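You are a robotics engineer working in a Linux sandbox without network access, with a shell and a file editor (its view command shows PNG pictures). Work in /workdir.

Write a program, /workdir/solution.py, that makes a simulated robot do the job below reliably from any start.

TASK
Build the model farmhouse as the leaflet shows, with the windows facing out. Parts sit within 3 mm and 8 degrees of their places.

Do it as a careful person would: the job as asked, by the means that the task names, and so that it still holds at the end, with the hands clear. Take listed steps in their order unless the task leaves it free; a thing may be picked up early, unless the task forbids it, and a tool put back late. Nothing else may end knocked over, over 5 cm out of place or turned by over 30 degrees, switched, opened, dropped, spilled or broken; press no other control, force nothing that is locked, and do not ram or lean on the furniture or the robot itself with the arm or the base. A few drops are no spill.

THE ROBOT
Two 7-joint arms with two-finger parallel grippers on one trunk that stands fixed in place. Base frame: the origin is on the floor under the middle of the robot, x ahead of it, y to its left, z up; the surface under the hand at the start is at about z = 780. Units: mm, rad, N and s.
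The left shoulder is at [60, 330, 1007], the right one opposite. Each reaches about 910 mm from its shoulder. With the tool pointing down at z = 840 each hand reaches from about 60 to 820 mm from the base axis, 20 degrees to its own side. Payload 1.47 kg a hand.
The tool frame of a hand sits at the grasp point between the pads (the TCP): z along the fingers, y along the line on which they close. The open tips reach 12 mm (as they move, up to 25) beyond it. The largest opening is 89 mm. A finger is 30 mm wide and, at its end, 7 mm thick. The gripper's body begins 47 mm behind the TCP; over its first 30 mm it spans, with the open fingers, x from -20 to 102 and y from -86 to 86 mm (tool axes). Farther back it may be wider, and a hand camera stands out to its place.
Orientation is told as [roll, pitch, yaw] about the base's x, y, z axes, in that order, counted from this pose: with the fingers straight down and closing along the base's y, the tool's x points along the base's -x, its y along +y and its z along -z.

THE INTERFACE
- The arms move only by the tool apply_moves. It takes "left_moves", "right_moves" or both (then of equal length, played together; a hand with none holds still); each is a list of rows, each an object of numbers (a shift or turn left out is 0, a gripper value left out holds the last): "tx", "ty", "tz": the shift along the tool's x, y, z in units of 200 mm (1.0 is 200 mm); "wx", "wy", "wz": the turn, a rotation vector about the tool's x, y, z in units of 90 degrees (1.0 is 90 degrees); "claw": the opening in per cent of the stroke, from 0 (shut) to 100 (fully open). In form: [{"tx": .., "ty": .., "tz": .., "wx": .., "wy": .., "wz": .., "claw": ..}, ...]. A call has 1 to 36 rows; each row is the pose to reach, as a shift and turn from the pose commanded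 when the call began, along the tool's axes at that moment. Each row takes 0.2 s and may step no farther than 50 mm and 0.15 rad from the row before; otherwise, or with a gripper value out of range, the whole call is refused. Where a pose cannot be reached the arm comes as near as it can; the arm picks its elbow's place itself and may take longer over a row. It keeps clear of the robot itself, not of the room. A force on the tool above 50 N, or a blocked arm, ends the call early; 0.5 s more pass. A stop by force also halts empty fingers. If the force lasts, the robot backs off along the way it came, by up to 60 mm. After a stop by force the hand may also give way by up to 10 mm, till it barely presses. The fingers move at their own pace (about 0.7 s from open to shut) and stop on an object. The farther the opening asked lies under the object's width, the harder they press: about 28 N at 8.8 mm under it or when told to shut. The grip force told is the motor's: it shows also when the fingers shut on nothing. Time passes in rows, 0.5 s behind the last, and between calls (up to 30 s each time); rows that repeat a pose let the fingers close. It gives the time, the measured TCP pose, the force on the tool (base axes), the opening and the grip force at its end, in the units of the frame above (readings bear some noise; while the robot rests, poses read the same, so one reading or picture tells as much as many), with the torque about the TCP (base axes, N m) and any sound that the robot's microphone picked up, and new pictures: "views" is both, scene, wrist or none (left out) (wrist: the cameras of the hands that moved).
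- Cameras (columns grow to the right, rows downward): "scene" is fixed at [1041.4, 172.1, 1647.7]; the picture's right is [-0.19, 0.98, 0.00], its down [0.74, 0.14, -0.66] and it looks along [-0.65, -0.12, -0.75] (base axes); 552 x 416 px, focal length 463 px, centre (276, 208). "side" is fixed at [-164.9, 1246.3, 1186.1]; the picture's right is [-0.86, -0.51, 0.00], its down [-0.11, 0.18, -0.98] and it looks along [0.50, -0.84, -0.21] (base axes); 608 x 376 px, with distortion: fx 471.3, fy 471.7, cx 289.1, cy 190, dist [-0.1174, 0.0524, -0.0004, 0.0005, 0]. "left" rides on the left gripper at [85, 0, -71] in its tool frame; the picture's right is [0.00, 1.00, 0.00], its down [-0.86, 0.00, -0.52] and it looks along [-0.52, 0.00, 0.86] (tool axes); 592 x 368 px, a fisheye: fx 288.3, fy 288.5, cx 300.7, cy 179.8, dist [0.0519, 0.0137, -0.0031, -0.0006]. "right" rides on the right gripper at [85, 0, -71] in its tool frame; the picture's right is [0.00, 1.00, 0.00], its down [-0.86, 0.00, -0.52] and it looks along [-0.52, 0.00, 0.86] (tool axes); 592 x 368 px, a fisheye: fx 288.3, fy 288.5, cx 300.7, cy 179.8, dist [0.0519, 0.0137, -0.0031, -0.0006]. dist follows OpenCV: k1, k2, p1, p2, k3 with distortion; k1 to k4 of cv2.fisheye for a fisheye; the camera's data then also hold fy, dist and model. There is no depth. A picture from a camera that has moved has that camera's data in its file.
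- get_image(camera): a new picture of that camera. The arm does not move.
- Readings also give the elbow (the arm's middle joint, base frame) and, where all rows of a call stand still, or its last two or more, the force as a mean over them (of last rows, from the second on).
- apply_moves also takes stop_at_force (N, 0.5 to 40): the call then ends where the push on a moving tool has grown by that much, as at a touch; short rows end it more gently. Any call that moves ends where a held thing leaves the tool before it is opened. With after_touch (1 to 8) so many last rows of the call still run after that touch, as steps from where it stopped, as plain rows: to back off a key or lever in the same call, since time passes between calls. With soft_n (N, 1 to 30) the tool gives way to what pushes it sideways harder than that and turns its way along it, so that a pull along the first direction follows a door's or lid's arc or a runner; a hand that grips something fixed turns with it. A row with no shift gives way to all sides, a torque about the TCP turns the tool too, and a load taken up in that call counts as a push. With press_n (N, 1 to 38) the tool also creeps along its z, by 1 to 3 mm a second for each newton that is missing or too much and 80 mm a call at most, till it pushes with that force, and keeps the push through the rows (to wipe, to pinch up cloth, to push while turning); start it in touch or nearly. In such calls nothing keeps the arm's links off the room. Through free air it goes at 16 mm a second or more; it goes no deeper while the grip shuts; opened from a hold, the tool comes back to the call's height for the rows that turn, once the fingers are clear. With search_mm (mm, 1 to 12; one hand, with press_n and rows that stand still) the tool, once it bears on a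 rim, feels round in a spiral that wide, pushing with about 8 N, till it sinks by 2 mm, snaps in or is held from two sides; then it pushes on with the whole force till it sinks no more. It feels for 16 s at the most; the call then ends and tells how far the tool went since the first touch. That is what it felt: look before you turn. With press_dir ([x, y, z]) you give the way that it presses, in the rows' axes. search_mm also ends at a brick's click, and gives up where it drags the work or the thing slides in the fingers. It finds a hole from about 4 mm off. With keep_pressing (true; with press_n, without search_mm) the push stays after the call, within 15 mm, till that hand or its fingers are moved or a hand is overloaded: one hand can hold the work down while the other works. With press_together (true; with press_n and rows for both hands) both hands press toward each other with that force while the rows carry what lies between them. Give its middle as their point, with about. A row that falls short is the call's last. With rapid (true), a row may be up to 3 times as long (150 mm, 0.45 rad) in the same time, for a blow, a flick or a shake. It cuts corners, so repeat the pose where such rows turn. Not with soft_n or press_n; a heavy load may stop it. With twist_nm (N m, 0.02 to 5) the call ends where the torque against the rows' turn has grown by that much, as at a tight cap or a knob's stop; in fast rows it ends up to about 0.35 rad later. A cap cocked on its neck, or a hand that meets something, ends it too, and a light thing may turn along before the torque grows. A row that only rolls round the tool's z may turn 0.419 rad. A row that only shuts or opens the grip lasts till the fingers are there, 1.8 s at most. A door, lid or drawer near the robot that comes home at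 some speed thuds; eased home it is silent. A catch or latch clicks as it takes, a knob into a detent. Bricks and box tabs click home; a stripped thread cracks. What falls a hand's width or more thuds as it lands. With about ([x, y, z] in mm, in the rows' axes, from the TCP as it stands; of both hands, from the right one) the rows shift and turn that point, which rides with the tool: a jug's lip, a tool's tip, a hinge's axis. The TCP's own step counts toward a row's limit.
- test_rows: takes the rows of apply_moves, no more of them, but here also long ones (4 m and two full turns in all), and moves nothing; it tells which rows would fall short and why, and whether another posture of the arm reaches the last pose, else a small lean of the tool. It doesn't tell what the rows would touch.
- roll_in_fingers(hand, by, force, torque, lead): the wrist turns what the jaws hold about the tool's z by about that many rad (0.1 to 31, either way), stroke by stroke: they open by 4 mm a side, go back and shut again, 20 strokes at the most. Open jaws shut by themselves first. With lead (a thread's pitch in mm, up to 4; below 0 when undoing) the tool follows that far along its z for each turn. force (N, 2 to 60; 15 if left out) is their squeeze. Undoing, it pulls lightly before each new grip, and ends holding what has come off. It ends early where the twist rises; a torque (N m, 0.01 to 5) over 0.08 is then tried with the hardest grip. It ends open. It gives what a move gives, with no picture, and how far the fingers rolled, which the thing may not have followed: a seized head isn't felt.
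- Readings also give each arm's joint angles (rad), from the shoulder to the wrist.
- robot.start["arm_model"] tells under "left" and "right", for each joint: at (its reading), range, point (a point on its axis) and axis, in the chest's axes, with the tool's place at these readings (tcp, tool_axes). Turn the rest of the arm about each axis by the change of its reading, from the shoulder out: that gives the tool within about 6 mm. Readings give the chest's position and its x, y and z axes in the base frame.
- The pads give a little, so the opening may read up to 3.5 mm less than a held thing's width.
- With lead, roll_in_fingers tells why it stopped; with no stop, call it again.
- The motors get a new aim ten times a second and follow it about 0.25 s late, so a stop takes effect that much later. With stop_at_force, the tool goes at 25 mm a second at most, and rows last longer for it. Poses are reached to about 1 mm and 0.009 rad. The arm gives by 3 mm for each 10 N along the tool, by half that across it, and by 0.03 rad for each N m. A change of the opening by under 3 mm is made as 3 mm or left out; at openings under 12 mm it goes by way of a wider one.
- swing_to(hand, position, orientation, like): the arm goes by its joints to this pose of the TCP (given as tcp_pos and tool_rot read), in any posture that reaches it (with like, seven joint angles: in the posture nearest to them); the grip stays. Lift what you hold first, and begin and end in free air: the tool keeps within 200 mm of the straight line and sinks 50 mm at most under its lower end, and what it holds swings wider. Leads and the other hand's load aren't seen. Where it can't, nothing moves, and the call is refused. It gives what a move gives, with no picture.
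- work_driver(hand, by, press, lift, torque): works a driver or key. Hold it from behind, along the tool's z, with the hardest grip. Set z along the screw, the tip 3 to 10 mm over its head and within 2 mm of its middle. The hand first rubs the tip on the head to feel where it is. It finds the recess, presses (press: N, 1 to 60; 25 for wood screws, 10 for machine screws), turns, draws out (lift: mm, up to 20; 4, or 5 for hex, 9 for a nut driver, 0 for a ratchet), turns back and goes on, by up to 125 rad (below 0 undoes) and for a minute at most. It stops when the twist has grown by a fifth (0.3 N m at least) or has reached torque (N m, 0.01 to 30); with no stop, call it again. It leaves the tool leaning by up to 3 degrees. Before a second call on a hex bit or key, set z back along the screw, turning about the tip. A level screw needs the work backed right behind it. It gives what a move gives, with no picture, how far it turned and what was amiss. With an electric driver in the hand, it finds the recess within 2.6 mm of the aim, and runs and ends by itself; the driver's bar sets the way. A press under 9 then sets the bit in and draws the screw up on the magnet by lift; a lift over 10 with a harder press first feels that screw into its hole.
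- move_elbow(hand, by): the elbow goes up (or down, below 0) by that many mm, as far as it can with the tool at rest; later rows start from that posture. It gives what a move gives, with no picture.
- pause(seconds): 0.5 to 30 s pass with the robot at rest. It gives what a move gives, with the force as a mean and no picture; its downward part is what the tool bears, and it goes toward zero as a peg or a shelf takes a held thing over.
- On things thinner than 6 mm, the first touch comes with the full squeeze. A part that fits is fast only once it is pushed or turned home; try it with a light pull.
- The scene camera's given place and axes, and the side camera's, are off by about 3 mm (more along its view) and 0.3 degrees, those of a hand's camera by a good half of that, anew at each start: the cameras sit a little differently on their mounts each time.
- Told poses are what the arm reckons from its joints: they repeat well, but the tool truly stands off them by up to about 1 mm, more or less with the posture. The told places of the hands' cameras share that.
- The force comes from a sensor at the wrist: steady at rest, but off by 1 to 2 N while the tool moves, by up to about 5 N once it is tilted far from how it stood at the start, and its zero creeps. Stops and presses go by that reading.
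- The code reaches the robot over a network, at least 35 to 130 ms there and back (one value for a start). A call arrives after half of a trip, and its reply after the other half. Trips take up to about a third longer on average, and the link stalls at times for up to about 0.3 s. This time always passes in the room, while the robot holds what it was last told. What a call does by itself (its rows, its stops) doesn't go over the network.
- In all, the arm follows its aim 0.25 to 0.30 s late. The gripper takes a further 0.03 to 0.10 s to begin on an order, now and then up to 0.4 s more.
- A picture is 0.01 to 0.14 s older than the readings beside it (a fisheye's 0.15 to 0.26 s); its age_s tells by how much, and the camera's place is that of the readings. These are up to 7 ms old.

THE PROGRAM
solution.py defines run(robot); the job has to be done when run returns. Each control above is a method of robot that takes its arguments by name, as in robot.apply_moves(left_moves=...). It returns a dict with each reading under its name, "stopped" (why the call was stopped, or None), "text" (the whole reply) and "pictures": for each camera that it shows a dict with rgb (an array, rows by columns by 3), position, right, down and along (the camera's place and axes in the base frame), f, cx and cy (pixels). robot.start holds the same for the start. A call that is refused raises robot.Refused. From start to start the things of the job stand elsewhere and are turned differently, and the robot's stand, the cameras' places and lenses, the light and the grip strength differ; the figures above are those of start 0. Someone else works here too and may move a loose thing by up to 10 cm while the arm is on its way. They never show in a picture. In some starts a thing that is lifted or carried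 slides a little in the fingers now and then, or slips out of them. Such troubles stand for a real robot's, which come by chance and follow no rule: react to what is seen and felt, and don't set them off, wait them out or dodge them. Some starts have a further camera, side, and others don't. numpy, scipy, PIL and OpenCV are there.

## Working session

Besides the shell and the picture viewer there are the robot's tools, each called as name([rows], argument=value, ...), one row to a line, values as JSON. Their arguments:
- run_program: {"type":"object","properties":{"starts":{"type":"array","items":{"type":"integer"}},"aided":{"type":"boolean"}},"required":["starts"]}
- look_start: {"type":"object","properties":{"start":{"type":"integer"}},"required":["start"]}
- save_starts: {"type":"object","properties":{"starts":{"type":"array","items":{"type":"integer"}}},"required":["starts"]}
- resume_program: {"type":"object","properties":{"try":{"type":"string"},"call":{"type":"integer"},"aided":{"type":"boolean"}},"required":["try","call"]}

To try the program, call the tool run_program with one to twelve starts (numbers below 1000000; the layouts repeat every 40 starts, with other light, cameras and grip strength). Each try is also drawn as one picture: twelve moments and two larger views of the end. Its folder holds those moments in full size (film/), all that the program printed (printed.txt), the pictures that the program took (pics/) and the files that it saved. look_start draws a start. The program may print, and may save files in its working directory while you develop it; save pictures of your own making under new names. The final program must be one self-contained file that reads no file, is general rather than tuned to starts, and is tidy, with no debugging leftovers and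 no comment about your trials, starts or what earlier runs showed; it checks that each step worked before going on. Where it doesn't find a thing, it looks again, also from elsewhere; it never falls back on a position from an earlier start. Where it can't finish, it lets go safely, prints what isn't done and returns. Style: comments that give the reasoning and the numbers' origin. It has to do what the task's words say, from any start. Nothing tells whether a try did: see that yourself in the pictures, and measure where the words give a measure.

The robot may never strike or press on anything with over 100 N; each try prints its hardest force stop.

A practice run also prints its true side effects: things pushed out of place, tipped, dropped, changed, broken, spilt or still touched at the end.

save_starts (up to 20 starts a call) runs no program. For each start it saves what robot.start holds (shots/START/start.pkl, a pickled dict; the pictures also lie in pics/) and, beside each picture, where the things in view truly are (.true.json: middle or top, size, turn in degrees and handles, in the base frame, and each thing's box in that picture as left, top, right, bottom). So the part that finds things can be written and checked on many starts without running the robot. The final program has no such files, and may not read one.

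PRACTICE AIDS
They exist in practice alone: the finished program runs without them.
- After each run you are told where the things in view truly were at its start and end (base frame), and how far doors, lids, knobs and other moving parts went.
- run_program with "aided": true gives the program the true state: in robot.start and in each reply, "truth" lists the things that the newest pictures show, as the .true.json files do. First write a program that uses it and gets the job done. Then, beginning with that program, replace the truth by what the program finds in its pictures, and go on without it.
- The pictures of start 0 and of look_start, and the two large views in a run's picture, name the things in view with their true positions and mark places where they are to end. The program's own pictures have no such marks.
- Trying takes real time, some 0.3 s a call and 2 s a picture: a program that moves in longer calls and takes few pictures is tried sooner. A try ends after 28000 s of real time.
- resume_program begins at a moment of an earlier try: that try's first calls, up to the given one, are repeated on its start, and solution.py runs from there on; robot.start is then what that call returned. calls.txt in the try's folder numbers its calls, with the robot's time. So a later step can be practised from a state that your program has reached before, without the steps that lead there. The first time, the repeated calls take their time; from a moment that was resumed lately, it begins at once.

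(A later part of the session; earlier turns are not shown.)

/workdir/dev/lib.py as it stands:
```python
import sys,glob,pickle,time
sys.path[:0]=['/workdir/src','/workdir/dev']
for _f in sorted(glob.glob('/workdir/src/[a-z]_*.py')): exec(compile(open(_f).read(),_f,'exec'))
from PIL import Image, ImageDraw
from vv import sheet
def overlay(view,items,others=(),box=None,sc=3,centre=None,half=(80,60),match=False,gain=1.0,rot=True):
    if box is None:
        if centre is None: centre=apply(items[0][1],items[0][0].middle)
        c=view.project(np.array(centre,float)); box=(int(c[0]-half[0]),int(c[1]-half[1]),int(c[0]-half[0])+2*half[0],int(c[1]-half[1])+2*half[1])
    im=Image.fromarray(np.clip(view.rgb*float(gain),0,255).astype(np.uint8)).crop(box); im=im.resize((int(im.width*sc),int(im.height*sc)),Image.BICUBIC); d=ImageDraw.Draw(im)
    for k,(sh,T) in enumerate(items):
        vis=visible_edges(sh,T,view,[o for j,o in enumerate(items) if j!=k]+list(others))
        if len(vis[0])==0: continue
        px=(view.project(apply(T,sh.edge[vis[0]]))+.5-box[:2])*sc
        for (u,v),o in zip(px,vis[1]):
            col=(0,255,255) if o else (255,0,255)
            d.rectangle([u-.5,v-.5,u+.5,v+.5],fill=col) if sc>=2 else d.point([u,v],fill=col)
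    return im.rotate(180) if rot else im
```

```bash
cd /workdir && cat src/e_scene.py src/f_find.py
```

```text
# ----------------------------------------------------------------------------------------------
# What stands where, and how to get about without touching it.
# ----------------------------------------------------------------------------------------------
class Part:
    """unseen holds the turns that bring to -y those sides of a long beam that may yet have windows."""

    def __init__(self, kind, pose):
        self.kind, self.pose, self.unseen = kind, pose, spins(2) if kind is LONG else []

    @property
    def middle(self):
        return apply(self.pose, self.kind.shape.middle)


def find_board(views):
    """The place and heading at which a rectangle of the mat's size covers the most green."""
    cell, best = 4, (-np.inf, None)
    points = grid(np.arange(0, 1200, cell), np.arange(-1000, 1000, cell), MAT_Z)[:, :, 0]
    green = np.zeros(points.shape[:2], np.float32)
    for view in views:
        r, g, b = np.moveaxis(sample(view.smooth, view.project(points)), -1, 0)
        seen = view.sees(points.reshape(-1, 3)).reshape(green.shape)
        green += seen * np.where((g > 1.1 * r) & (g > b), 1, -0.5)
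    for yaw in range(-20, 21):
        inside = apply(turn(Z, -yaw), grid(np.arange(-75, 76), np.arange(-130, 131), 0)[:, :, 0] * cell)
        mat = np.clip((MAT.high[:2] - np.abs(inside[..., :2])) / cell + 0.5, 0, 1).prod(-1)
        cover = cv2.filter2D(green, -1, (mat / mat.sum()).astype(np.float32), borderType=cv2.BORDER_CONSTANT)
        if cover.max() > best[0]:
            best = cover.max(), shift(*points.reshape(-1, 3)[cover.argmax()]) @ turn(Z, yaw)
    return fit([(MAT, UPRIGHT)], best[1], views, [], [5, 5, 0.1, 0.1, 0.1, 1], (5, 4, 3, 2)) if best[0] > 0.15 else None


def mat_tone(view, board):
    """The mat's tone as this camera shows it, against which all paints are judged."""
    points = apply(board, MAT.face)
    points = points[view.sees(points) & (unit(view.eye - points)[:, 2] > 0.5)]
    tones = sample(view.tones, view.project(points)[:, None])[:, 0]
    return np.median(tones[tones[:, 1] <= np.median(tones[:, 1])], axis=0) if len(points) > 50 else np.zeros(3)


def surface(shape, T):
    return apply(T, np.vstack([shape.edge, shape.face[::2]]))


def clearances(solid, T, points, limit=30):
    """How far each piece of the solid, put at T, is from the nearest of the points."""
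    local = apply(inv(T), points)
    near = local[((local > solid.low - limit) & (local < solid.high + limit)).all(1)]
    return solid.gaps(near).min(0, initial=limit)


class Scene:
    def __init__(self, board):
        self.board, self.parts, self.lost = board, [], []
        self.leaflet = board @ LEAFLET_PLACE

    def lose(self, part):
        """Forgets a part, but not where to look for it."""
        self.parts.remove(part)
        self.lost.append(part.middle)

    def solids(self, *without):
        return [(LEAFLET, self.leaflet), *((p.kind.shape, p.pose) for p in self.parts if p not in without)]

    def obstacles(self, *without):
        """Points on everything but the flat ground, 5 mm apart or less on the parts."""
        return np.vstack([apply(self.board, BOARD.edge), *(surface(*item) for item in self.solids(*without))])

    def ground(self, points):
        on_board = (np.abs(apply(inv(self.board), points)[..., :2]) <= BOARD.high[:2]).all(-1)
        return np.where(on_board, MAT_Z, TABLE_Z)

    def room(self, arm, T, gap, points):
        """The least distance of the hand at T, its forearm and its load from anything."""
        moving = [(hand(round(gap)), T)] + ([(arm.load.kind.shape, T @ arm.grip)] if arm.load else [])
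        _, _, _, wrist, elbow = arm.posture(T)
        tall = points[points[:, 2] > min(wrist[2], elbow[2]) - 90]
        share = np.clip((tall - wrist) @ (elbow - wrist) / arm.FORE ** 2, 0, 1)
        forearm = np.linalg.norm(tall - wrist - share[:, None] * (elbow - wrist), axis=1).min(initial=200) - 60
        return min(forearm, *(min(clearances(solid, at, points).min(), apply(at, solid.corners)[:, 2].min() - MAT_Z)
                              for solid, at in moving))

    def route(self, arm, goal, gap):
        """The lowest of a few ways to the goal that stays within reach and clear of everything."""
        start, points, gap = arm.pose, self.obstacles(arm.load), max(gap, arm.gap)
        ends = [max(self.room(arm, T, gap, points), 0) for T in (start, goal)]

        def clear(poses):
            # The arm cuts corners, so the room asked for grows to 25 mm away from the two ends.
            for T in poses[np.argsort(np.arange(len(poses)) % 5, kind='stable')]:
                need = min(25, *(0.8 * room + 0.2 * (apart(T, end)[0] + apart(T, end)[1]) - 2
                                 for room, end in zip(ends, (start, goal))))
                if self.room(arm, T, gap, points) < need:
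                    return False
            return True

        for lift, back in sorted(itertools.product((None, 0, 30, 70, 120, 180), (0, 80, 180)),
                                 key=lambda way: (-20 if way[0] is None else way[0]) + way[1]):
            vias = [start.copy(), goal.copy()]
            for via in vias:
                via[2, 3] = via[2, 3] if lift is None else max(start[2, 3], goal[2, 3]) + lift
                via[:2, 3] += back * unit(arm.shoulder[:2] + [150, 0] - via[:2, 3])
            # The last joint cannot turn round and round: take the way that does not pass its end.
            for extra in (0, -1, 1):
                middle = line(*vias, extra_turns=extra)
                if np.abs(np.diff([arm.roll, *arm.posture(middle)[2]])).max() < 120:
                    break
            legs = [line(start, vias[0]), middle, line(vias[1], goal)]
            poses = np.concatenate([leg for leg, begin in zip(legs, (start, *vias)) if sum(apart(begin, leg[-1])) > 0.5] or legs[2:])
            spare, bend = arm.posture(poses)[:2]
            if (spare.min() > min(5, spare[0] - 1) and spare.max() < max(420, spare[0] + 1) and bend.min() > min(8, bend[0] - 1)
                    and clear(poses) and arm.can_follow(poses)):
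                return poses
        return None

    def travel(self, arm, goal, gap=None, look=False):
        """Takes the hand to the goal. False if there is no way there."""
        poses = self.route(arm, goal, arm.gap if gap is None else gap)
        if poses is None:
            return False
        stopped = arm.follow(poses, gap, look)
        if stopped:
            raise Trouble(f'the {arm.name} arm was stopped on its way ({stopped})')
        return True

    def look(self, arm, eye, targets):
        """A picture from the eye's place, with the hand turned to show most of the targets; or None."""
        poses = np.array([turn(Z, yaw) @ turn(Y, pitch) @ DOWN for yaw in range(0, 360, 30) for pitch in (0, 13, 26)])
        cameras = poses @ CAMERA
        poses[:, :3, 3] = eye - cameras[:, :3, 3]
        # The picture spans 56 degrees to either side and 36 up and down; the fingers fill its lower part.
        aside, below = np.degrees(np.arcsin(unit(targets - eye) @ cameras[:, :3, :2])).transpose(2, 0, 1)
        shown = ((np.abs(aside) < 50) & (below > -30) & (below < 20)).mean(1)
        strain, roll = arm.strain(poses), arm.posture(poses)[2]
        points = self.obstacles(arm.load)
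        ranked = [k for k in np.argsort(np.abs(roll - arm.roll) / 90 + 2 * strain - 10 * shown) if strain[k] < 1 and shown[k] > 0.3]
        roomy = (poses[k] for k in ranked if self.room(arm, poses[k], arm.gap, points) > 20)
        return arm.view if any(self.travel(arm, T, look=True) for T in itertools.islice(roomy, 3)) else None


# ----------------------------------------------------------------------------------------------
# Finding parts in the pictures.
# ----------------------------------------------------------------------------------------------
SEEN, FOUND, SURE = 0.22, 0.3, 0.45


def likeness(tones, paint, level=1.0):
    """0 to 1. Upright faces (level 0) are darker, and light and shade leave brightness a weak clue."""
    bright, warm, yellow = PAINTS[paint]
    misfit = (((tones[..., 0] - bright + 0.75 * (1 - level)) / 0.5) ** 2 + ((tones[..., 2] - yellow) / 0.12) ** 2
              + ((tones[..., 1] - warm) / (0.3 if paint == 'red' else 0.1)) ** 2)
    return np.exp(-misfit / 2)


def facing_tones(shape, T, view, others, chosen):
    """The tones at those of the chosen face samples that the picture shows, and which they are."""
    points, normals = apply(T, shape.face + 0.3 * shape.face_normal), shape.face_normal @ T[:3, :3].T
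    shown = chosen & (dot(unit(view.eye - points), normals) > 0.3)
    shown[shown] = view.sees(points[shown], [(shape, T), *others])
    return (sample(view.tones, view.project(points[shown])[:, None])[:, 0] if shown.any() else np.zeros((0, 3))), shown


def agreement(shape, T, views, others):
    """How well the pictures bear out the shape at T, from 0 to 1. It takes the paint, and edges both
    along and across it, so that the table's rim is no beam. What is hardly seen scores low."""
    sparse = np.isin(shape.face_paint, list(PAINTS)) & (np.arange(len(shape.face)) % 4 == 0)
    found, asked, paints = np.zeros(3), np.zeros(3), [np.zeros(sparse.sum() // 40 + 2)]
    # Upright edges are short and faint, and those at the foot are lost in shadow.
    height = shape.edge @ T[2, :3]
    worth = np.where(np.abs(shape.edge_way @ T[2, :3]) > 0.7, 0.02, np.where(height < height.min() + 2, 0.3, 1))
    for view in views:
        visible = visible_edges(shape, T, view, others)
        if len(visible[0]):
            _, _, offset, weight, wanted = match_edges(shape, T, view, visible, 2)
            direction = np.abs(shape.edge_way[visible[0]]).argmax(1)
            found += np.bincount(direction, worth[visible[0]] * np.minimum(weight / 0.7, wanted) * np.exp(-(offset / 1.4) ** 2), 3)
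            asked += np.bincount(direction, worth[visible[0]] * wanted, 3)
        tones, shown = facing_tones(shape, T, view, others, sparse)
        level = np.maximum(shape.face_normal[shown] @ T[2, :3], 0)
        for paint in set(shape.face_paint[shown]):
            own = shape.face_paint[shown] == paint
            paints.append(likeness(tones[own], paint, level[own]))
    edges = np.exp(np.average(np.log((found + 0.3) / (asked + 1.5)), weights=np.sqrt(asked) + 1e-6))
    return edges * np.sqrt(np.concatenate(paints).mean())


def views_of(point, views, most=5):
    """The nearest pictures that have the point in them."""
    return sorted((v for v in views if v.sees(point[None])[0]), key=lambda v: np.linalg.norm(v.eye - point))[:most]


def near(point, solids, reach=110):
    return [(solid, T) for solid, T in solids if np.linalg.norm(apply(T, solid.middle) - point) < solid.radius + reach]


def overlap(shape, T, solids):
    """The share of the shape that would lie inside other things."""
    inner = apply(T, (shape.face - 1.7 * shape.face_normal)[::5])
    inside = np.zeros(len(inner), bool)
    for solid, at in near(inner.mean(0), solids, shape.radius):
        inside |= solid.gaps(apply(inv(at), inner)).min(1) < 0
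    return inside.mean()


class Layers:
    """The pictures thrown onto level planes and averaged there. An edge or a paint that is really
    at a plane's height falls on the same cell from all pictures; all else is smeared."""
    CELL, STEP, WAYS, RIM = 2.0, 4.5, 8, 64

    def __init__(self, views, low, high):
        self.views, self.low = views, np.asarray(low[:2]) - self.RIM * self.CELL
        self.shape = tuple((((np.asarray(high[:2]) - low[:2]) / self.CELL + 2 * self.RIM) // 8 * 8 + 8).astype(int))
        self.layers, self.open = {}, []
        for view in views:
            rays = grid(*[np.linspace(-2, 2, 201)] * 2, 1).reshape(-1, 3)
            points = apply(view.pose, 400 * unit(rays))
            hidden = view.project(points[~view.sees(points, border=-1000)])
            mask = np.full(view.size[::-1], 1, np.float32)
            for u, v in hidden[((hidden > -8) & (hidden < view.size + 8)).all(1)].round().astype(int):
                cv2.circle(mask, (u, v), 8, 0, -1)
            self.open.append(cv2.copyMakeBorder(mask[4:-4, 4:-4], 4, 4, 4, 4, cv2.BORDER_CONSTANT, value=0))

    def layer(self, k):
        """For the k-th plane above the table: the edges' strength in each direction, and each paint."""
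        if k not in self.layers:
            total = np.zeros((self.WAYS + len(PAINTS), *self.shape), np.float32)
            count = np.full(self.shape, 0.15, np.float32)
            for view, unhidden in zip(self.views, self.open):
                # Only the cells within 300 mm of the camera are sharp enough. Their pixels vary smoothly.
                first = np.clip((view.eye[:2] - 300 - self.low) / self.CELL // 8 * 8, 0, self.shape).astype(int)
                last = np.minimum(first + 304, self.shape)
                if (last <= first).any():
                    continue
                coarse = grid(*(low + self.CELL * (np.arange(a, b, 4) + 1.5) for low, a, b in zip(self.low, first, last)),
                              TABLE_Z + k * self.STEP)[:, :, 0]
                known = np.dstack([view.project(coarse), np.clip(3 * unit(view.eye - coarse)[..., 2] - 1.6, 0, 1)])
                fine = cv2.resize(known.astype(np.float32), None, fx=4, fy=4, interpolation=cv2.INTER_LINEAR)
                tones, weight = sample(view.tones, fine[..., :2]), sample(unhidden, fine[..., :2]) * fine[..., 2]
                slopes = [cv2.Scharr(tones * np.float32([1, 1.5, 1.5]), cv2.CV_32F, n, 1 - n, scale=1 / 32) for n in (0, 1)]
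                xx, xy, yy = (cv2.transform(slopes[i] * slopes[j], np.ones((1, 3))) for i, j in ((0, 0), (0, 1), (1, 1)))
                size = np.sqrt(np.hypot(xx - yy, 2 * xy))
                strength, cos, sin = weight * size / (size + 0.08), (xx - yy) / (size ** 2 + 1e-9), 2 * xy / (size ** 2 + 1e-9)
                window = np.s_[first[0]:last[0], first[1]:last[1]]
                for n, angle in enumerate(np.arange(self.WAYS) * 2 * np.pi / self.WAYS):
                    total[n][window] += strength * np.maximum(3 * (cos * float(np.cos(angle)) + sin * float(np.sin(angle))) - 2, 0)
                planes = np.moveaxis(np.ascontiguousarray(np.moveaxis(tones, -1, 0)), 0, -1)
                for n, paint in enumerate(PAINTS, self.WAYS):
                    total[n][window] += weight * likeness(planes, paint, 0.8)
                count[window] += weight
            self.layers[k] = (255 * total / count).astype(np.int16)
        return self.layers[k]

    def cells(self):
        """The points that are searched."""
        return grid(*(low + self.CELL * np.arange(self.RIM, n - self.RIM) for low, n in zip(self.low, self.shape)), 0)[:, :, 0]

    def mean(self, points, channels, height):
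        total = np.zeros(np.subtract(self.shape, 2 * self.RIM), np.int16)
        cells = np.round(points[:, :2] / self.CELL).astype(int) + self.RIM
        for (i, j), k, channel in zip(cells, np.round((points[:, 2] + height - TABLE_Z) / self.STEP).astype(int), channels):
            total += self.layer(k)[channel, i:i + total.shape[0], j:j + total.shape[1]]
        return total.astype(np.float32) / (255 * max(len(points), 1))

    def search(self, kind, supports):
        """Poses at which the kind's edges and paints, as seen from above, turn up; the best first.
        supports maps the heights on which it might lie to the cells where it might."""
        shape, cells, found = kind.shape, self.cells(), []
        for rest in kind.rests:
            rest = lying(shape, rest)
            edges, ways, faces, paints = template(shape, rest)
            lengthwise = np.abs(ways % 180 - 90) < 45
            period = min([360, *(abs(heading(same[:3, 0])) for same in (rest @ twin @ inv(rest) for twin in kind.twins[1:])
                                 if same[2, 2] > 0.99)])
            yaws = np.linspace(0, period, int(np.ceil(period * shape.radius / 270)), endpoint=False)
            for height, allowed in supports.items():
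                best, best_yaw = np.zeros(allowed.shape, np.float32), np.zeros(allowed.shape)
                for yaw in yaws:
                    way = np.round((ways + yaw) / 180 * self.WAYS).astype(int) % self.WAYS
                    score = self.mean(apply(turn(Z, yaw), faces), self.WAYS + paints, height)
                    for group in (lengthwise, ~lengthwise):
                        score *= self.mean(apply(turn(Z, yaw), edges[group]), way[group], height)
                    best_yaw[score > best] = yaw
                    np.maximum(best, score, out=best)
                best *= allowed
                peaks = np.argwhere((best == cv2.dilate(best, np.ones((7, 7)))) & (best > 0.015))
                found += [(best[i, j], shift(*cells[i, j, :2], height) @ turn(Z, best_yaw[i, j]) @ rest) for i, j in peaks]
        return sorted(found, key=lambda item: -item[0])


def lying(shape, rest):
    """The pose in which the shape, turned by rest, lies on the origin."""
    middle = apply(rest, shape.middle)
    return shift(-middle[0], -middle[1], -apply(rest, shape.corners)[:, 2].min()) @ rest


def template(shape, T):
    """A few dozen points of edges (with the heading across each) and of faces (with their paints)
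    that show from above when the shape is at T."""
    def spread(keep, most):
        return np.flatnonzero(keep)[np.linspace(0, keep.sum() - 1, min(most, keep.sum())).astype(int)]

    above, up = apply(inv(T), [0, 0, 5000]), T[2, :3]
    rise = shape.edge_normals @ up
    edges = spread((rise > 0.3).any(1) & (shape.edge_sharp | (rise < 0.1).any(1)) & (np.abs(shape.edge_way @ up) < 0.6)
                   & ~shape.hides(above, shape.edge + 0.5 * shape.edge_out), 56)
    faces = spread((shape.face_normal @ up > 0.3) & np.isin(shape.face_paint, list(PAINTS))
                   & ~shape.hides(above, shape.face + 0.5 * shape.face_normal), 24)
    return (apply(T, shape.edge[edges]), heading(shape.edge_way[edges] @ T[:3, :3].T) + 90,
            apply(T, shape.face[faces]), np.array([list(PAINTS).index(paint) for paint in shape.face_paint[faces]]))


def refine(kind, T, views, solids, spread=(4, 4, 3, 8, 8, 8), reaches=(6, 4, 3, 2, 2)):
    """The part fitted to the pictures from T on, and how well it then agrees with them."""
    middle = apply(T, kind.shape.middle)
    views, others = views_of(middle, views), near(middle, solids)
    T = fit([(kind.shape, UPRIGHT)], T, views, others, np.array(spread), reaches)
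    return agreement(kind.shape, T, views, others), T


def detect(scene, views, kinds, low, high):
    """Looks for parts of these kinds, one for each entry, between two corners. Adds them to the scene."""
    layers = Layers(views, low, high)
    cells = layers.cells()
    for kind in dict.fromkeys(kinds):
        solids, wanted = scene.solids(), kinds.count(kind)
        tried, fitted = [], []
        for _, T in layers.search(kind, supports(scene, cells, kind)):
            if len(tried) >= 12 + 5 * wanted or len(tried) >= 3 + 2 * wanted and len(best_apart(kind, fitted, SURE)) >= wanted:
                break
            repeated = any(apart(kind.twin_near(T, U), U)[1] < 20 and np.linalg.norm(T[:3, 3] - U[:3, 3]) < 12 for U in tried)
            if not repeated and overlap(kind.shape, T, solids) < 0.1:
                tried.append(T)
                score, T = refine(kind, T, views, solids)
                # A part that has slid off the rim leans, which the level template does not.
                if 0.25 * SURE < score < SURE:
                    score, T = max((score, T), *(refine(kind, U, views, solids) for U in leanings(kind, tried[-1])), key=first)
                if overlap(kind.shape, T, solids) < 0.1:
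                    fitted.append((score, T))
        for T in best_apart(kind, fitted, FOUND)[:wanted]:
            scene.parts.append(Part(kind, right_way_up(kind, T, views, solids)[1]))


def right_way_up(kind, T, views, solids, spread=(3, 3, 3, 5, 5, 5)):
    """Of the ways in which the part fills the same space as at T, the one that suits the pictures best, with its score."""
    middle, size, tried = shift(*kind.shape.middle), kind.shape.high - kind.shape.low, []
    for R in sorted(Rotation.create_group('O').as_matrix(), key=lambda R: -np.trace(R)):
        U = T @ middle @ np.block([[R, np.zeros((3, 1))], [np.zeros(3), 1]]) @ inv(middle)
        lies = kind.rest_angle(U) < kind.rest_angle(T) + 10
        if lies and np.abs(np.abs(R) @ size - size).max() < 3.5 and all(kind.misfit(U, other)[1] > 45 for other in tried):
            tried.append(U)
    fitted = [refine(kind, U, views, solids, spread) for U in tried]
    # Parts are laid out upright, so another way up has to score clearly better.
    score, T = max(fitted, key=lambda item: item[0] * (1 if kind.is_upright(item[1]) else 0.8))
    return score, kind.settled(T)


def has_windows(T, views, others):
    """Whether the -y side of the long beam at T has windows; None if no picture shows that side.
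    Their red over green lies about 0.35 under that of the larch beside them."""
    shape, differences = WINDOW.shape, []
    side = (shape.face_normal[:, 1] < -0.9) & (np.abs(shape.face[:, 2]) < 5)
    panes, wood = side & (shape.face_paint == 'window'), side & (np.abs(np.abs(shape.face[:, 0]) - 19) > 8)
    for view in views_of(T[:3, 3], views, 8):
        on_panes, on_wood = (facing_tones(shape, T, view, others, chosen)[0] for chosen in (panes, wood))
        if len(on_panes) > 0.4 * panes.sum() and len(on_wood) > 20 and np.linalg.norm(view.eye - T[:3, 3]) < 380:
            differences.append(np.median(on_wood[:, 1]) - np.median(on_panes[:, 1]))
    return np.median(differences) > 0.16 if differences else None


def first(items):
    return items[0]


def leanings(kind, T):
    middle, along = shift(*apply(T, kind.shape.middle)), T[:3, np.argmax(kind.shape.high - kind.shape.low)]
    return [middle @ turn(axis, s * angle) @ inv(middle) @ T for axis, angle in ((along, 25), (np.cross(along, Z), 8)) for s in BOTH]


def best_apart(kind, fitted, least):
    """The fitted poses that score enough, the best first, without those that lie in a better one."""
    kept = []
    for score, T in sorted(fitted, key=lambda item: -item[0]):
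        if score > least and overlap(kind.shape, T, [(kind.shape, U) for U in kept]) < 0.1:
            kept.append(T)
    return kept


def supports(scene, cells, kind):
    """For the table's and the mat's height, the cells at which a part's middle might lie on it."""
    on_board = (scene.ground(cells) == MAT_Z).astype(np.uint8)
    # The table ends 25 mm before the board, and nothing lies behind the leaflet.
    x, y = np.moveaxis(apply(inv(scene.board), cells)[..., :2], -1, 0)
    free = (x > BOARD.low[0] - 25) & ~((x > LEAFLET_PLACE[0, 3]) & (np.abs(y - LEAFLET_PLACE[1, 3]) < LEAFLET.high[1]))
    low, high = free & (cv2.erode(on_board, np.ones((5, 5))) == 0), free & (cv2.dilate(on_board, np.ones((21, 21))) > 0)
    return {TABLE_Z: low, (TABLE_Z + MAT_Z) / 2: low & high, MAT_Z: high}
```

```bash
cd /workdir && cat src/g_plan.py src/h_handle.py
```

```text
# ----------------------------------------------------------------------------------------------
# Choosing a grasp that suits both where a part lies and where it is to go.
# ----------------------------------------------------------------------------------------------
HOVER = 50
# By how much the fingers open beyond the part, the room that they then need, and what that tightness costs.
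OPENINGS = ((8, 1.8, 0.0), (5.5, 1.3, 0.7), (3.5, 0.8, 2.0))
Plan = collections.namedtuple('Plan', 'cost arm part tool lean width gap goal')


@functools.cache
def grasps(kind):
    """Tool poses in the part's axes, their widths, and their flaws: a small contact, or one far from the middle."""
    found = []
    for spin, width, patch in kind.pinches:
        solid = [kind.shape.gaps(apply(spin, patch + s * (width / 2 - 1.5) * Y)).min(1) < 0.3 for s in BOTH]
        patch, own = patch[solid[0] & solid[1]], []
        middle, asides = patch.mean(0), np.unique(np.round(patch[:, 0].max() * np.array([-0.6, -0.25, 0, 0.25, 0.6]) / 4) * 4)
        for angle, aside in itertools.product(range(0, 360, 15), asides):
            T = shift(*middle + aside * X) @ turn(Y, angle) @ DOWN
            x, _, z = apply(inv(T), patch).T
            depths = np.where(np.abs(x) < 13.5, z, np.inf)
            # The pads are 29 mm wide and end 1.1 mm short of the tips.
            for front in np.arange(depths.min() + 2, min(depths.min() + 28, z[np.abs(x) < 13.5].max() + 1.5), 1.5):
                touched = patch[depths <= front]
                own.append((spin @ T @ shift(z=front + 1.1 - tip_of(width)), len(touched), abs(touched[:, 0].mean() - middle[0])))
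        most = max(count for _, count, _ in own)
        found += [(T @ turn(Z, flip), width, 0.5 * (most / count - 1) + lever / 25)
                  for T, count, lever in own if count > 0.12 * most for flip in (0, 180)]
    return tuple(map(np.array, zip(*found)))


def raised(T, height):
    """Tool poses backed off, as nearly straight up as the plane of the fingers allows."""
    closing, out = T[..., :3, 1], T.copy()
    out[..., :3, 3] += height * unit(Z - closing[..., 2:] * closing)
    return out


def stand_off(arm, T):
    """Where the hand waits above T to look; drawn in toward the shoulder if the arm would be stretched."""
    above = raised(T, HOVER)
    above[:2, 3] += max(0, 12 - arm.posture(above)[0]) * unit(arm.shoulder[:2] - above[:2, 3])
    return above


def awkwardness(scene, arm, poses, widths):
    """What it costs to work at each of the tool poses; infinite where that cannot be done."""
    tilt = angle_of(-poses[..., 2, 2])
    tips = poses[..., :3, 3] + tip_of(widths)[..., None] * poses[..., :3, 2]
    lowest = tips[..., 2] - 12 * np.abs(poses[..., 2, 0]) - (widths / 2 + 7) * np.abs(poses[..., 2, 1])
    possible = (tilt < 62) & (lowest > scene.ground(tips) + 1.2)
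    for T in arm.refused:
        # A trace above 2.8 means less than 25 degrees between the two.
        possible &= (np.linalg.norm(poses[..., :3, 3] - T[:3, 3], axis=-1) > 80) | ((poses * T)[..., :3, :3].sum((-2, -1)) < 2.8)
    cost = np.full(tilt.shape, np.inf)
    strain = np.maximum(arm.strain(poses[possible]), arm.strain(raised(poses[possible], HOVER / 2)))
    cost[possible] = np.where(strain < 1, 2.5 * strain + (tilt[possible] / 30) ** 2, np.inf)
    return cost


def opening(scene, T, width, others, own, leeway=0):
    """The widest opening with which the hand can come down to T and go up again, and its cost.
    others and own are the points of all other things and of the part itself. leeway is added to all clearances."""
    others = others[np.linalg.norm(others - T[:3, 3], axis=1) < 330]

    def clear(gap, height, points, margin):
        solid, at = hand(round(gap)), raised(T, height)
        corners, fingers_end = apply(at, solid.corners), sum(len(piece) for piece, _ in solid.pieces[:6])
        # Things that are not known, such as a pad of paper, may lie about: only the fingers go that low.
        if (corners[:fingers_end, 2] - scene.ground(corners[:fingers_end])).min() + leeway < 1.2 or corners[fingers_end:, 2].min() + leeway < MAT_Z + 14:
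            return False
        room = clearances(solid, at, points, 8) + leeway
        return room[:6].min() > margin and room[6:].min() > 3 * margin

    if clear(width, 0, others, 0.3):
        everything = np.vstack([others, own])
        for slack, margin, cost in OPENINGS:
            if all(clear(width + slack, height, everything, margin) for height in (0, 8, 20, 35)):
                return width + slack, cost
    return None, np.inf


def plan_carry(scene, arm, part, goals, bound=np.inf, askew=0):
    """The easiest way for the arm to take the part to one of the goals (poses of the part), if there
    is one that costs less than bound. The fingers take it askew by that many degrees, which
    reaches farther; the part comes square in them as it is lifted."""
    tools, widths, flaws = grasps(part.kind)
    lean = shift(z=18) @ turn(X, askew) @ shift(z=-18)
    picks = part.pose @ tools @ lean
    cost = flaws + abs(askew) / 4 + awkwardness(scene, arm, picks, widths)
    tools, widths, picks, cost = (values[cost < bound] for values in (tools, widths, picks, cost))
    places = goals[:, None] @ tools
    costs = cost + awkwardness(scene, arm, places, widths)
    goal_index, index = np.nonzero(costs < bound)
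    # Less turning of the last joint is quicker and swings the part about less.
    roll, last_roll = arm.posture(picks[index])[2], arm.posture(places[goal_index, index])[2]
    costs = costs[goal_index, index] + np.abs(last_roll - roll) / 400 + np.abs(roll - arm.roll) / 800
    others, shape, best = scene.obstacles(part), part.kind.shape, None
    at_pick = functools.cache(lambda k: opening(scene, picks[k], widths[k], others, surface(shape, part.pose)))
    for n in np.argsort(costs)[:1500]:
        k, goal = index[n], goals[goal_index[n]]
        if costs[n] >= bound:
            break
        gap, tight = at_pick(k)
        if costs[n] + tight < bound:
            total = costs[n] + tight + opening(scene, goal @ tools[k], widths[k], others, surface(shape, goal))[1]
            if total < bound:
                bound, best = total, Plan(total, arm, part, tools[k], lean, widths[k], gap, goal)
    return best


def free_spots(scene, part, rest, near_to):
    """Poses in which the part could lie on the mat with room for the fingers, the nearest first."""
    cell, size = 3, MAT.high[:2] + 12
    taken = np.ones((2 * size // cell).astype(int) + 1, np.uint8)
    points = apply(inv(scene.board), np.vstack([surface(*item) for item in scene.solids(part)]))
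    taken[tuple(((points[(np.abs(points[:, :2]) < size).all(1) & (points[:, 2] < 80), :2] + size) // cell).astype(int).T)] = 0
    room = cell * cv2.distanceTransform(cv2.erode(taken, np.ones((3, 3))), cv2.DIST_L2, 3)
    spots = []
    for yaw in range(0, 180, 30):
        T = turn(Z, yaw) @ lying(part.kind.shape, rest)
        centres = grid(np.arange(-120, 121, 15), np.arange(-435, 436, 15)).reshape(-1, 1, 2)
        covered = centres + apply(T, part.kind.shape.edge[::9])[:, :2]
        inside = (np.abs(covered) < MAT.high[:2] - 6).all((1, 2))
        least = room[tuple(((covered[inside] + size) // cell).astype(int).T)].min(0)
        spots += [(clearance, scene.board @ shift(*centre[0], 0.4) @ T) for centre, clearance in zip(centres[inside], least) if clearance > 10]
    spots.sort(key=lambda spot: np.linalg.norm(spot[1][:2, 3] - near_to[:2]) - 8 * min(spot[0], 28))
    kept = []
    for _, T in spots:
        if all(apart(T, U)[0] > 70 or apart(T, U)[1] > 45 for U in kept):
            kept.append(T)
            yield T


# ----------------------------------------------------------------------------------------------
# Taking a part and setting it down.
# ----------------------------------------------------------------------------------------------
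# Shutting 6 mm under a part's width grips with about 20 N, some thirty times the roof's weight.
SQUEEZE = 6
# The longest pins and notches engage over 10 mm.
ENTRY = 14


def go(scene, arm, goal, gap=None):
    """Takes the hand to the goal, and gives the picture from there."""
    if not scene.travel(arm, goal, gap, look=True):
        arm.refused.append(goal)
        raise Trouble(f'the {arm.name} arm has no way to where it is needed')
    return arm.view


def move(arm, goal, step=15, look=False):
    """A short straight move that is known to be free."""
    stopped = arm.follow(line(arm.pose, goal, step), look=look)
    if stopped:
        raise Trouble(f'the {arm.name} arm was stopped ({stopped})')
    return arm.view


def lower(arm, T, slow_from, step, beyond=0):
    """Goes down to T and a little beyond, till it feels a touch; gives how far above T it ended.
    A stop takes 0.25 s, in which rows of 1 mm add 4 N and rows of 2.5 mm add 10 N."""
    near_by = raised(T, slow_from)
    quick = line(arm.pose, near_by, 5) if apart(arm.pose, near_by)[0] > 1 else []
    arm.follow([*quick, *line(near_by, raised(T, -beyond), step)], stop_at_force=2)
    return (arm.pose[:3, 3] - T[:3, 3]) @ (raised(T, 1) - T)[:3, 3]


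def confirm(scene, part, view, spread=(3, 3, 1, 1, 1, 3)):
    """Brings the part's pose up to date with a new picture. If it is not there, it is taken off the scene."""
    score, T = refine(part.kind, part.pose, [view], scene.solids(part), spread)
    if score < SEEN:
        scene.lose(part)
        raise Trouble(f'the {part.kind.name} is no longer where it was')
    part.pose = T


def grasp(scene, plan):
    """Shuts the fingers on the part where it lies."""
    arm, part, expected = plan.arm, plan.part, plan.part.pose
    confirm(scene, part, go(scene, arm, stand_off(arm, part.pose @ plan.tool @ plan.lean), plan.gap))
    part.pose = part.kind.settled(part.pose)
    distance, angle = part.kind.misfit(part.pose, expected)
    if distance > 4 or angle > 6:
        raise Trouble(f'the {part.kind.name} lies {distance:.0f} mm and {angle:.0f} degrees from where it was')
    T = part.pose @ plan.tool @ plan.lean
    short = lower(arm, T, 25, 2.5)
    # An early touch, as on a pad of paper beside the part, does no harm if the pads still reach over it.
    tip = apply(arm.pose, [0, 0, tip_of(plan.width)])
    if short > 1.5 and not (short < 9 and apply(part.pose, part.kind.shape.corners)[:, 2].max() > tip[2] + 3.5):
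        scene.lose(part)
        raise Trouble(f'the fingers met something {short:.0f} mm above their grip on the {part.kind.name}')
    arm.set_gap(plan.width - SQUEEZE)
    arm.load, arm.grip, arm.width = part, inv(raised(T, short) @ inv(plan.lean)) @ part.pose, plan.width
    if not arm.holds():
        raise Trouble(f'the fingers missed the {part.kind.name}')


def see_load(scene, arm):
    """Measures how the load sits in the fingers. It can only slide and turn in the plane of the
    pads, and now and then it does, so the fit is also begun from several such slides."""
    shape, pads = arm.load.kind.shape, shift(z=tip_of(arm.width) - 7)

    def fitted(slide, spread, reaches):
        start = arm.pose @ pads @ slide @ inv(pads) @ arm.grip
        T = fit([(shape, UPRIGHT)], start, [arm.view], [], np.array(spread), reaches, arm.pose @ pads)
        return agreement(shape, T, [arm.view], []), T

    if not arm.holds():
        raise Trouble(f'the {arm.load.kind.name} has left the fingers')
    score, T = fitted(UPRIGHT, (1, 0.4, 1, 0.3, 1.5, 0.3), (4, 3, 2, 2))
    slid = max((fitted(shift(x, 0, z) @ turn(Y, angle), (3, 0.4, 3, 0.3, 6, 0.3), (7, 5, 3, 2, 2))
                for x, z, angle in itertools.product((0, -6, 6), (0, 5), (0, -12, 12))), key=first)
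    if slid[0] > 1.6 * score:
        score, T = slid
    if score < SEEN / 2:
        raise Trouble(f'it is not clear how the {arm.load.kind.name} sits in the fingers')
    arm.load.pose, arm.grip = T, inv(arm.pose) @ T


def aim(scene, arm, goal):
    """The tool pose that brings the load to the goal, and the opening for letting go there."""
    T = goal @ inv(arm.grip)
    gap, _ = opening(scene, T, arm.width, scene.obstacles(arm.load), surface(arm.load.kind.shape, goal), 1)
    if gap is None:
        raise Trouble(f'the fingers have no room to set the {arm.load.kind.name} down as they hold it')
    return T, gap


def release(arm, gap):
    """Lets go and backs off; gives the picture from there."""
    arm.load = None
    arm.set_gap(gap)
    move(arm, raised(arm.pose, HOVER / 2), 8)
    return move(arm, stand_off(arm, raised(arm.pose, -HOVER / 2)), look=True)


def set_down(scene, arm, goal):
    """Lays the load on the mat."""
    part = arm.load
    go(scene, arm, stand_off(arm, goal @ inv(arm.grip)))
    see_load(scene, arm)
    T, gap = aim(scene, arm, goal)
    if lower(arm, T, 6, 1.2, 4) > 4:
        raise Trouble(f'something lies where the {part.kind.name} was to be set down')
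    part.pose = part.kind.settled(part.pose)
    confirm(scene, part, release(arm, gap))
    part.pose = part.kind.settled(part.pose)


def insert(scene, arm, locate):
    """Sets the load into the house. locate gives its goal from a picture. The goal and the load are
    measured in the same picture, so that the errors of arm and camera drop out."""
    part = arm.load
    for attempt in range(5):
        for _ in range(1 if attempt else 2):
            see_load(scene, arm)
            T, gap = aim(scene, arm, locate(arm.view))
            if apart(arm.pose, T)[0] > ENTRY + 5:
                move(arm, raised(T, ENTRY), 8, look=True)
        # The play is 1 mm each way. After a catch, try that much to each side in turn.
        T = shift(*(attempt > 1) * 0.8 * apply(turn(Z, 45 + 120 * attempt), X)) @ T
        move(arm, raised(T, ENTRY - 2))
        # A part that catches stands at least 4.5 mm too high.
        if lower(arm, T, ENTRY - 2, 1, 3) < 2.2 and arm.holds():
            return release(arm, gap)
        move(arm, raised(T, ENTRY), 8, look=True)
    raise Trouble(f'the {part.kind.name} catches on the way into its place')
```

```bash
cd /workdir && cat src/i_job.py; cat src/diag.py dev/diag.py 2>/dev/null; ls dev runs; cat dev/lg.py
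```

```text
# ----------------------------------------------------------------------------------------------
# The job.
# ----------------------------------------------------------------------------------------------
class Builder:
    def __init__(self, robot):
        self.arms = [Arm(robot, name) for name in ('left', 'right')]
        self.scene = None
        # What is built so far counts as one part with the base. Of the parts that locate others, the places are kept.
        self.house, self.places = Part(BASE, None), {BASE: UPRIGHT}
        self.wanted = [kind for kind, _, _ in STEPS]

    # Looking ------------------------------------------------------------------------------------
    def begin(self):
        """Finds the board, from the start poses or else from others as high up."""
        for x, yaw in ((None, 0), (350, 90), (450, 180)):
            for arm in self.arms if x else ():
                arm.follow(line(arm.pose, shift(x, 300 * arm.side, 1150) @ turn(Z, yaw * arm.side) @ DOWN), look=True)
            board = find_board([arm.view for arm in self.arms])
            if board is not None:
                self.scene = Scene(board)
                for arm in self.arms:
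                    arm.cast = mat_tone(arm.view, board)
                return
        raise Trouble('the board with the kit is not to be seen')

    def park(self, arm):
        """High up on its own side, out of the other arm's way and its pictures."""
        spot = shift(300, 430 * arm.side, 1080)
        if apart(arm.pose, spot)[0] > 30:
            poses = spot @ np.array(spins(12)) @ DOWN
            order = np.argsort(3 * arm.strain(poses) + np.abs(arm.posture(poses)[2] - arm.roll) / 180)
            any(self.scene.travel(arm, T) for T in poses[order[:4]])

    def other(self, arm):
        return self.arms[arm is self.arms[0]]

    def view_from(self, eye, targets):
        """A picture by the nearer hand if it can, higher up if something is in the way; as a list of one or none."""
        for arm in sorted(self.arms, key=lambda arm: -arm.side * eye[1]):
            self.park(self.other(arm))
            for higher in (0, 60, 120):
                view = self.scene.look(arm, eye + higher * Z, targets)
                if view:
                    return [view]
        return []

    def missing(self):
        """The kinds that are still needed and not in the scene, largest first. Windows are told apart later."""
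        def plain(kinds):
            return collections.Counter(LONG if kind is WINDOW else kind for kind in kinds)
        lacking = plain([self.house.kind, *self.wanted]) - plain(part.kind for part in self.scene.parts)
        return sorted(lacking.elements(), key=lambda kind: -kind.shape.radius)

    def find(self, views, low, high):
        detect(self.scene, views, self.missing(), low, high)
        self.house = next((part for part in self.scene.parts if part.kind is self.house.kind), self.house)
        for part in self.scene.parts:
            self.read_sides(part, views)

    def survey(self, zigzag):
        """Looks over the whole board and the table round it, in a zigzag 235 mm up."""
        board = self.scene.board
        field = apply(board, grid(np.linspace(-140, 190, 8), np.linspace(-540, 540, 25), 0).reshape(-1, 3))
        eyes = [apply(board, [(-80, 90)[(k + zigzag) % 2], y, 235]) for k, y in enumerate(np.linspace(-490, 490, 12))]
        views = [view for eye in sorted(eyes, key=lambda eye: (eye[1] > 0, abs(eye[1])))
                 for view in self.view_from(eye, field[np.linalg.norm(field - eye, axis=1) < 340])]
        # Whatever the pictures no longer show in its place has been moved.
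        self.scene.parts = [part for part in self.scene.parts
                            if refine(part.kind, part.pose, views, self.scene.solids(part))[0] > SEEN]
        self.find(views, board[:3, 3] - [170, 580, 0], board[:3, 3] + [250, 580, 0])

    def search(self):
        """Looks for what is missing: first round where things were lost, then everywhere."""
        while self.scene.lost and self.missing():
            centre = np.array([*self.scene.lost.pop()[:2], MAT_Z])
            targets = centre + grid(*[np.linspace(-110, 110, 7)] * 2, 0).reshape(-1, 3)
            views = [view for way in ([-90, 0, 215], [50, 90, 215], [50, -90, 215]) for view in self.view_from(centre + way, targets)]
            self.find(views, centre - 150, centre + 150)
        self.scene.lost.clear()
        for zigzag in (0, 1):
            if self.missing():
                self.survey(zigzag)

    def read_sides(self, part, views):
        """Notes which sides of a long beam the pictures show plain, or that it is a window beam."""
        found = [has_windows(part.pose @ side, views, near(part.middle, self.scene.solids(part))) for side in part.unseen]
        if any(found):
            part.kind, part.pose, part.unseen = WINDOW, part.pose @ part.unseen[found.index(True)], []
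        else:
            part.unseen = [side for side, windows in zip(part.unseen, found) if windows is None]

    def candidates(self, kind):
        """The loose parts that are surely of this kind; if need be, after a look at more sides of the long beams."""
        def sure():
            windows_known = sum(part.kind is WINDOW for part in self.scene.parts) >= self.wanted.count(WINDOW)
            return [part for part in self.scene.parts if part.kind is kind and (windows_known or not part.unseen)]

        for part in [part for part in self.scene.parts if part.unseen and kind in (LONG, WINDOW)]:
            for side, (out, up) in itertools.product(part.unseen, ((110, 170), (75, 150))):
                normal = -(part.pose @ side)[:3, 1]
                if not sure() and any(side is other for other in part.unseen) and normal[2] > -0.3:
                    self.read_sides(part, self.view_from(part.middle + out * normal * [1, 1, 0] + up * Z, part.middle[None]))
        return sure()

    def locate(self, parent, view):
        """Brings the house up to date with a picture, and gives the pose of the part in it that locates the next."""
        confirm(self.scene, self.house, view, (2, 2, 1.5, 0.3, 0.3, 1))
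        if parent is not BASE:
            loads = [(arm.load.kind.shape, arm.load.pose) for arm in self.arms if arm.load]
            T = fit([(parent.shape, UPRIGHT)], self.house.pose @ self.places[parent], [view], loads,
                    np.array([1, 1, 0.2, 0.3, 0.3, 0.6]), (3, 2, 2))
            return T
        return self.house.pose

    # Carrying -----------------------------------------------------------------------------------
    def best_plan(self, parts, goals, bound=np.inf, askew=(0,)):
        best = None
        for part, arm, angle in itertools.product(parts, self.arms, askew):
            # Changing hands takes a few seconds.
            change = 0.5 * (arm.pose[2, 3] > self.other(arm).pose[2, 3])
            plan = plan_carry(self.scene, arm, part, goals, bound - change, angle)
            if plan:
                best, bound = plan._replace(cost=plan.cost + change), plan.cost + change
        return best

    def take(self, plan):
        self.park(self.other(plan.arm))
        grasp(self.scene, plan)
        move(plan.arm, stand_off(plan.arm, plan.arm.pose))

    def fit_in(self, plan, parent, place):
        """Carries the load to the house, sets it in, and checks that it sits there."""
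        arm, part = plan.arm, plan.part
        as_held = place @ part.kind.twins[np.argmin([apart(plan.goal, T)[1] for T in self.goals(part.kind, parent, place)])]
        go(self.scene, arm, stand_off(arm, plan.goal @ inv(arm.grip)))
        view = insert(self.scene, arm, lambda view: self.locate(parent, view) @ as_held)
        goal = self.locate(parent, view) @ as_held
        confirm(self.scene, part, view, (2, 2, 0.5, 1.5, 1.5, 3))
        distance, angle = part.kind.misfit(part.pose, goal)
        if distance > 2.8 or angle > 6:
            raise Trouble(f'the {part.kind.name} sits {distance:.1f} mm and {angle:.0f} degrees off its place')
        self.places[part.kind] = inv(self.house.pose) @ goal @ inv(as_held) @ place
        pieces = self.house.kind.shape.pieces + posed(self.places[part.kind], part.kind.shape.pieces)
        self.house.kind = Kind('house', pieces, spins(1), spacing=3.0)
        self.scene.parts.remove(part)
        self.wanted.remove(part.kind)

    def goals(self, kind, parent, place):
        return self.house.pose @ self.places[parent] @ place @ kind.twins

    def plan_stage(self, part, goals, bound, askew=(0,)):
        """A plan that lays the part upright on the mat, from where it goes to the goals for less than bound."""
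        best, start = None, part.pose
        for spot in itertools.islice(free_spots(self.scene, part, UPRIGHT, (self.house.middle + [400, 0, 0]) / 2), 12):
            part.pose = spot
            onward = self.best_plan([part], goals, bound)
            part.pose = start
            plan = onward and self.best_plan([part], both_ways(part.kind, spot), 3 * (bound - onward.cost), askew)
            if plan:
                best, bound = plan, onward.cost + plan.cost / 3
                if bound < 2:
                    break
        return best

    def advance(self, kind, parent, place):
        """One move toward having a part of this kind in this place. True when it is there."""
        if self.missing():
            self.search()
        if self.house not in self.scene.parts:
            raise Trouble('the house is not to be seen')
        parts, goals = self.candidates(kind), self.goals(kind, parent, place)
        direct = self.best_plan(parts, goals)
        if not direct or direct.cost > 4:
            for part in parts:
                staged = self.plan_stage(part, goals, direct.cost - 1 if direct else 30)
                if staged:
                    self.take(staged)
                    set_down(self.scene, staged.arm, staged.goal)
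                    return False
        if direct:
            self.take(direct)
            self.fit_in(direct, parent, place)
            return True
        raise Trouble(f'no way was found to bring a {kind.name} to its place')

    def recover(self):
        """After trouble: lays down what a hand still holds, and lifts the hands clear."""
        for arm in self.arms:
            if arm.load and not arm.holds():
                self.scene.lose(arm.load)
                arm.load = None
                arm.set_gap(arm.width + 8)
            if self.scene.room(arm, arm.pose, arm.gap, self.scene.obstacles(arm.load)) < 20:
                arm.follow(line(arm.pose, stand_off(arm, arm.pose), 8))
            if arm.load:
                spots = itertools.islice(free_spots(self.scene, arm.load, UPRIGHT, arm.load.middle), 12)
                goals = np.concatenate([both_ways(arm.load.kind, spot) for spot in spots])
                costs = awkwardness(self.scene, arm, goals @ inv(arm.grip), np.full(len(goals), arm.width))
                set_down(self.scene, arm, goals[np.argmin(costs + np.linspace(0, 2, len(goals)))])

    def build(self):
        self.begin()
        for kind, parent, place in STEPS:
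            for _ in range(8):
                try:
                    if self.advance(kind, parent, place):
                        break
                except Trouble as trouble:
                    print(trouble)
                    self.recover()
            else:
                raise Trouble(f'the {kind.name} could not be set in')


def both_ways(kind, T):
    middle = shift(*apply(T, kind.shape.middle))
    poses = [middle @ spin @ inv(middle) @ T @ twin for spin in spins(2) for twin in kind.twins]
    return np.array([U for k, U in enumerate(poses) if all(apart(U, V)[1] > 1 for V in poses[:k])])


def run(robot):
    cv2.setNumThreads(1)
    builder = Builder(robot)
    try:
        builder.build()
    except Trouble as trouble:
        print(f'Not done: {trouble}. Still to be set in: {", ".join(kind.name for kind in builder.wanted)}.')
    for arm in builder.arms:
        builder.park(arm)


# ---- practice diagnostics (never part of the final file) ----
import pickle, time, sys
_LOG = []; _T0 = time.time(); _NOW = [0.0, 0]
_F = open('diag.txt', 'w')
_print = print
def _say(*a): _print('[%4.0f|%3d]' % tuple(_NOW), *a, flush=True, file=_F)
def print(*a):
    _say('!!', *a); _print('[%d]' % _NOW[1], *a)
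def _r(v, n=1): return ' '.join('%.*f' % (n, x) for x in np.ravel(v))
def _d(A, B):
    s = difference(A, B); return _r(s[:3]) + ' / ' + _r(np.degrees(s[3:]))
def _wrap(name, before=None, after=None, owner=None):
    space = globals() if owner is None else None
    f = space[name] if space else getattr(owner, name)
    def g(*a, **k):
        c = before(*a, **k) if before else None
        r = f(*a, **k)
        if after: after(c, r, *a, **k)
        return r
    if space: space[name] = g
    else: setattr(owner, name, g)
_SC = [0]
_wrap('agreement', after=lambda c, r, *a, **k: _SC.__setitem__(0, r))
_ref = refine
def refine(*a, **k):
    r = _ref(*a, **k); _SC[0] = r[0]; return r
_conf = confirm
def confirm(scene, part, view, *a):
    P = part.pose; _keep(scene, view, 'confirm', part)
    try: _conf(scene, part, view, *a)
    finally: _say('  confirm', part.kind.name, '%.2f' % _SC[0], _d(part.pose @ shift(*part.kind.shape.middle), P @ shift(*part.kind.shape.middle)))
_sl = see_load
def see_load(scene, arm):
    G = arm.grip; _keep(scene, arm.view, 'load', arm.load)
    try: _sl(scene, arm)
    finally: _say('  load %.2f' % agreement(arm.load.kind.shape, arm.load.pose, [arm.view], []), _d(arm.grip @ shift(*arm.load.kind.shape.middle), G @ shift(*arm.load.kind.shape.middle)), 'gap', arm.gap)
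def _keep(scene, view, what, part):
    _LOG.append(dict(call=_NOW[1], what=what, pic=view._pic, pose=view.pose, cast=view.cast, hand=[(view._gap, T) for _, T in view.blockers], board=scene.board,
                     parts=[(p.kind.name, p.pose, p.kind.shape.pieces if p.kind.name in ('house', 'hand') else None) for p in scene.parts], index=scene.parts.index(part) if part in scene.parts else None))
def _after_read(c, r, self, reply):
    if self.view:
        p = reply['pictures'][self.name]; self.view._gap = self.gap
        self.view._pic = {**{k: p[k] for k in ('f', 'fy', 'cx', 'cy', 'dist')}, 'rgb': cv2.imencode('.png', np.asarray(p['rgb']))[1]}
_wrap('read', after=_after_read, owner=Arm)
_wrap('lower', after=lambda c, r, arm, T, *a: _say('  lower %.1f' % r, 'off', _d(arm.pose, raised(T, r)), 'F', _r(arm.force), (_LAST[0] or '-')[:17]))
def _plan(p):
    T = p.part.pose @ p.tool @ p.lean; U = p.goal @ p.tool
    return '%s %s at %s cost %.1f gap %.0f tilt %.0f/%.0f lean %.0f tip %s -> %s' % (p.arm.name, p.part.kind.name, _r(p.part.middle, 0), p.cost, p.gap, angle_of(-T[2, 2]), angle_of(-U[2, 2]), apart(p.lean, UPRIGHT)[1], _r(apply(p.tool, [0, 0, tip_of(p.width)]), 0), _r(p.goal[:3, 3], 0))
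_wrap('grasp', before=lambda scene, plan: _say('GRASP', _plan(plan), 'real %.0f' % (time.time() - _T0)))
_wrap('find', after=lambda c, r, self, views, *a: (_say('FIND', len(views), 'views; missing', [k.name for k in self.missing()]), [_keep(self.scene, v, 'find', None) for v in views]), owner=Builder)
_wrap('fit_in', after=lambda c, r, self, plan, parent, place: _say('PLACED', plan.part.kind.name, 'seen off by', _d(inv(self.house.pose) @ plan.part.kind.twin_near(plan.part.pose, self.house.pose @ self.places[plan.part.kind]), self.places[plan.part.kind]), 'house', _r(self.house.pose[:3, 3]), _r(heading(self.house.pose[:3, 0]))), owner=Builder)
_LAST = [None]
_run = run
def run(robot):
    for name in ('apply_moves', 'test_rows', 'swing_to', 'pause', 'move_elbow'):
        def g(_f=getattr(robot, name), _n=name, **k):
            r = _f(**k); _NOW[1] += 1
            if 'time_s' in r: _NOW[0] = r['time_s']
            if _n == 'apply_moves':
                _LAST[0] = r['stopped']
                if r['stopped'] and 'stop_at_force' not in k: _say('  STOPPED', r['stopped'])
            if _n == 'test_rows' and 'every row is in reach' not in r['text']: _say('  test_rows:', r['text'][:230].replace('\n', ' '))
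            return r
        setattr(robot, name, g)
    try: _run(robot)
    finally:
        _say('END real %.0f' % (time.time() - _T0)); pickle.dump(_LOG, open('log.pkl', 'wb'))
dev:
__pycache__
det
det.sh
diag.py
fingerfit.py
geo.py
lg.py
lib.py
meas.pkl
measure.py
param.py
surv.py
tdet.py
tplan.py
vv.py
xbase.py

runs:
002_start1
004_start0
005_start0
006_start0
007_start0
008_start11
008_start3
009_start11
009_start3
010_start1
010_start11
010_start17
010_start19
010_start2
010_start22
010_start24
010_start26
010_start3
010_start6
011_start0
011_start13
012_start0
012_start13
013_start0
013_start13
import sys; sys.path.insert(0,'/workdir/dev')
from lib import *
KINDS={k.name:k for k in KIT+[WINDOW]}
class Entry:
    def __init__(s,e):
        s.__dict__.update(e); s.e=e
    def view(s):
        p=dict(s.pic); p['rgb']=cv2.imdecode(p['rgb'],1)
        return View(p,s.pose,[(hand_in_view(round(g)),T) for g,T in s.hand],s.cast)
    def scene(s):
        sc=Scene(s.board); sc.parts=[Part(KINDS[n] if pcs is None else Kind(n,pcs,spins(1),spacing=3.0),T) for n,T,pcs in s.parts]; return sc
    @property
    def part(s): return s.scene.parts[s.index]
    @property
    def name(s): return s.parts[s.index][0] if s.index is not None else None
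    @property
    def tool(s): return s.hand[0][1]
def load_log(run):
    return [Entry(e) for e in pickle.load(open(glob.glob(f'/workdir/runs/{run}/log.pkl')[0],'rb'))]
if __name__=='__main__':
    # lg.py run call[,call..] [half] [scale]
    L=load_log(sys.argv[1]); half=int(sys.argv[3]) if len(sys.argv)>3 else 110; sc=float(sys.argv[4]) if len(sys.argv)>4 else 2; ims=[]; labels=[]
    for c in map(int,sys.argv[2].split(',')):
        e=[e for e in L if e.call==c][0]; v=e.view
        if half: ims.append(overlay(v,[(e.part.kind.shape,e.part.pose)] if len(sys.argv)>5 else [],e.scene.solids(e.part),centre=e.part.middle,half=(half,half),sc=sc))
        else: ims.append(Image.fromarray(v.rgb).rotate(180))
        labels.append(f'{c} {e.what} {e.name}')
    sheet(ims,'/tmp/a.png',min(len(ims),max(1,1400//ims[0].width)),labels)
```

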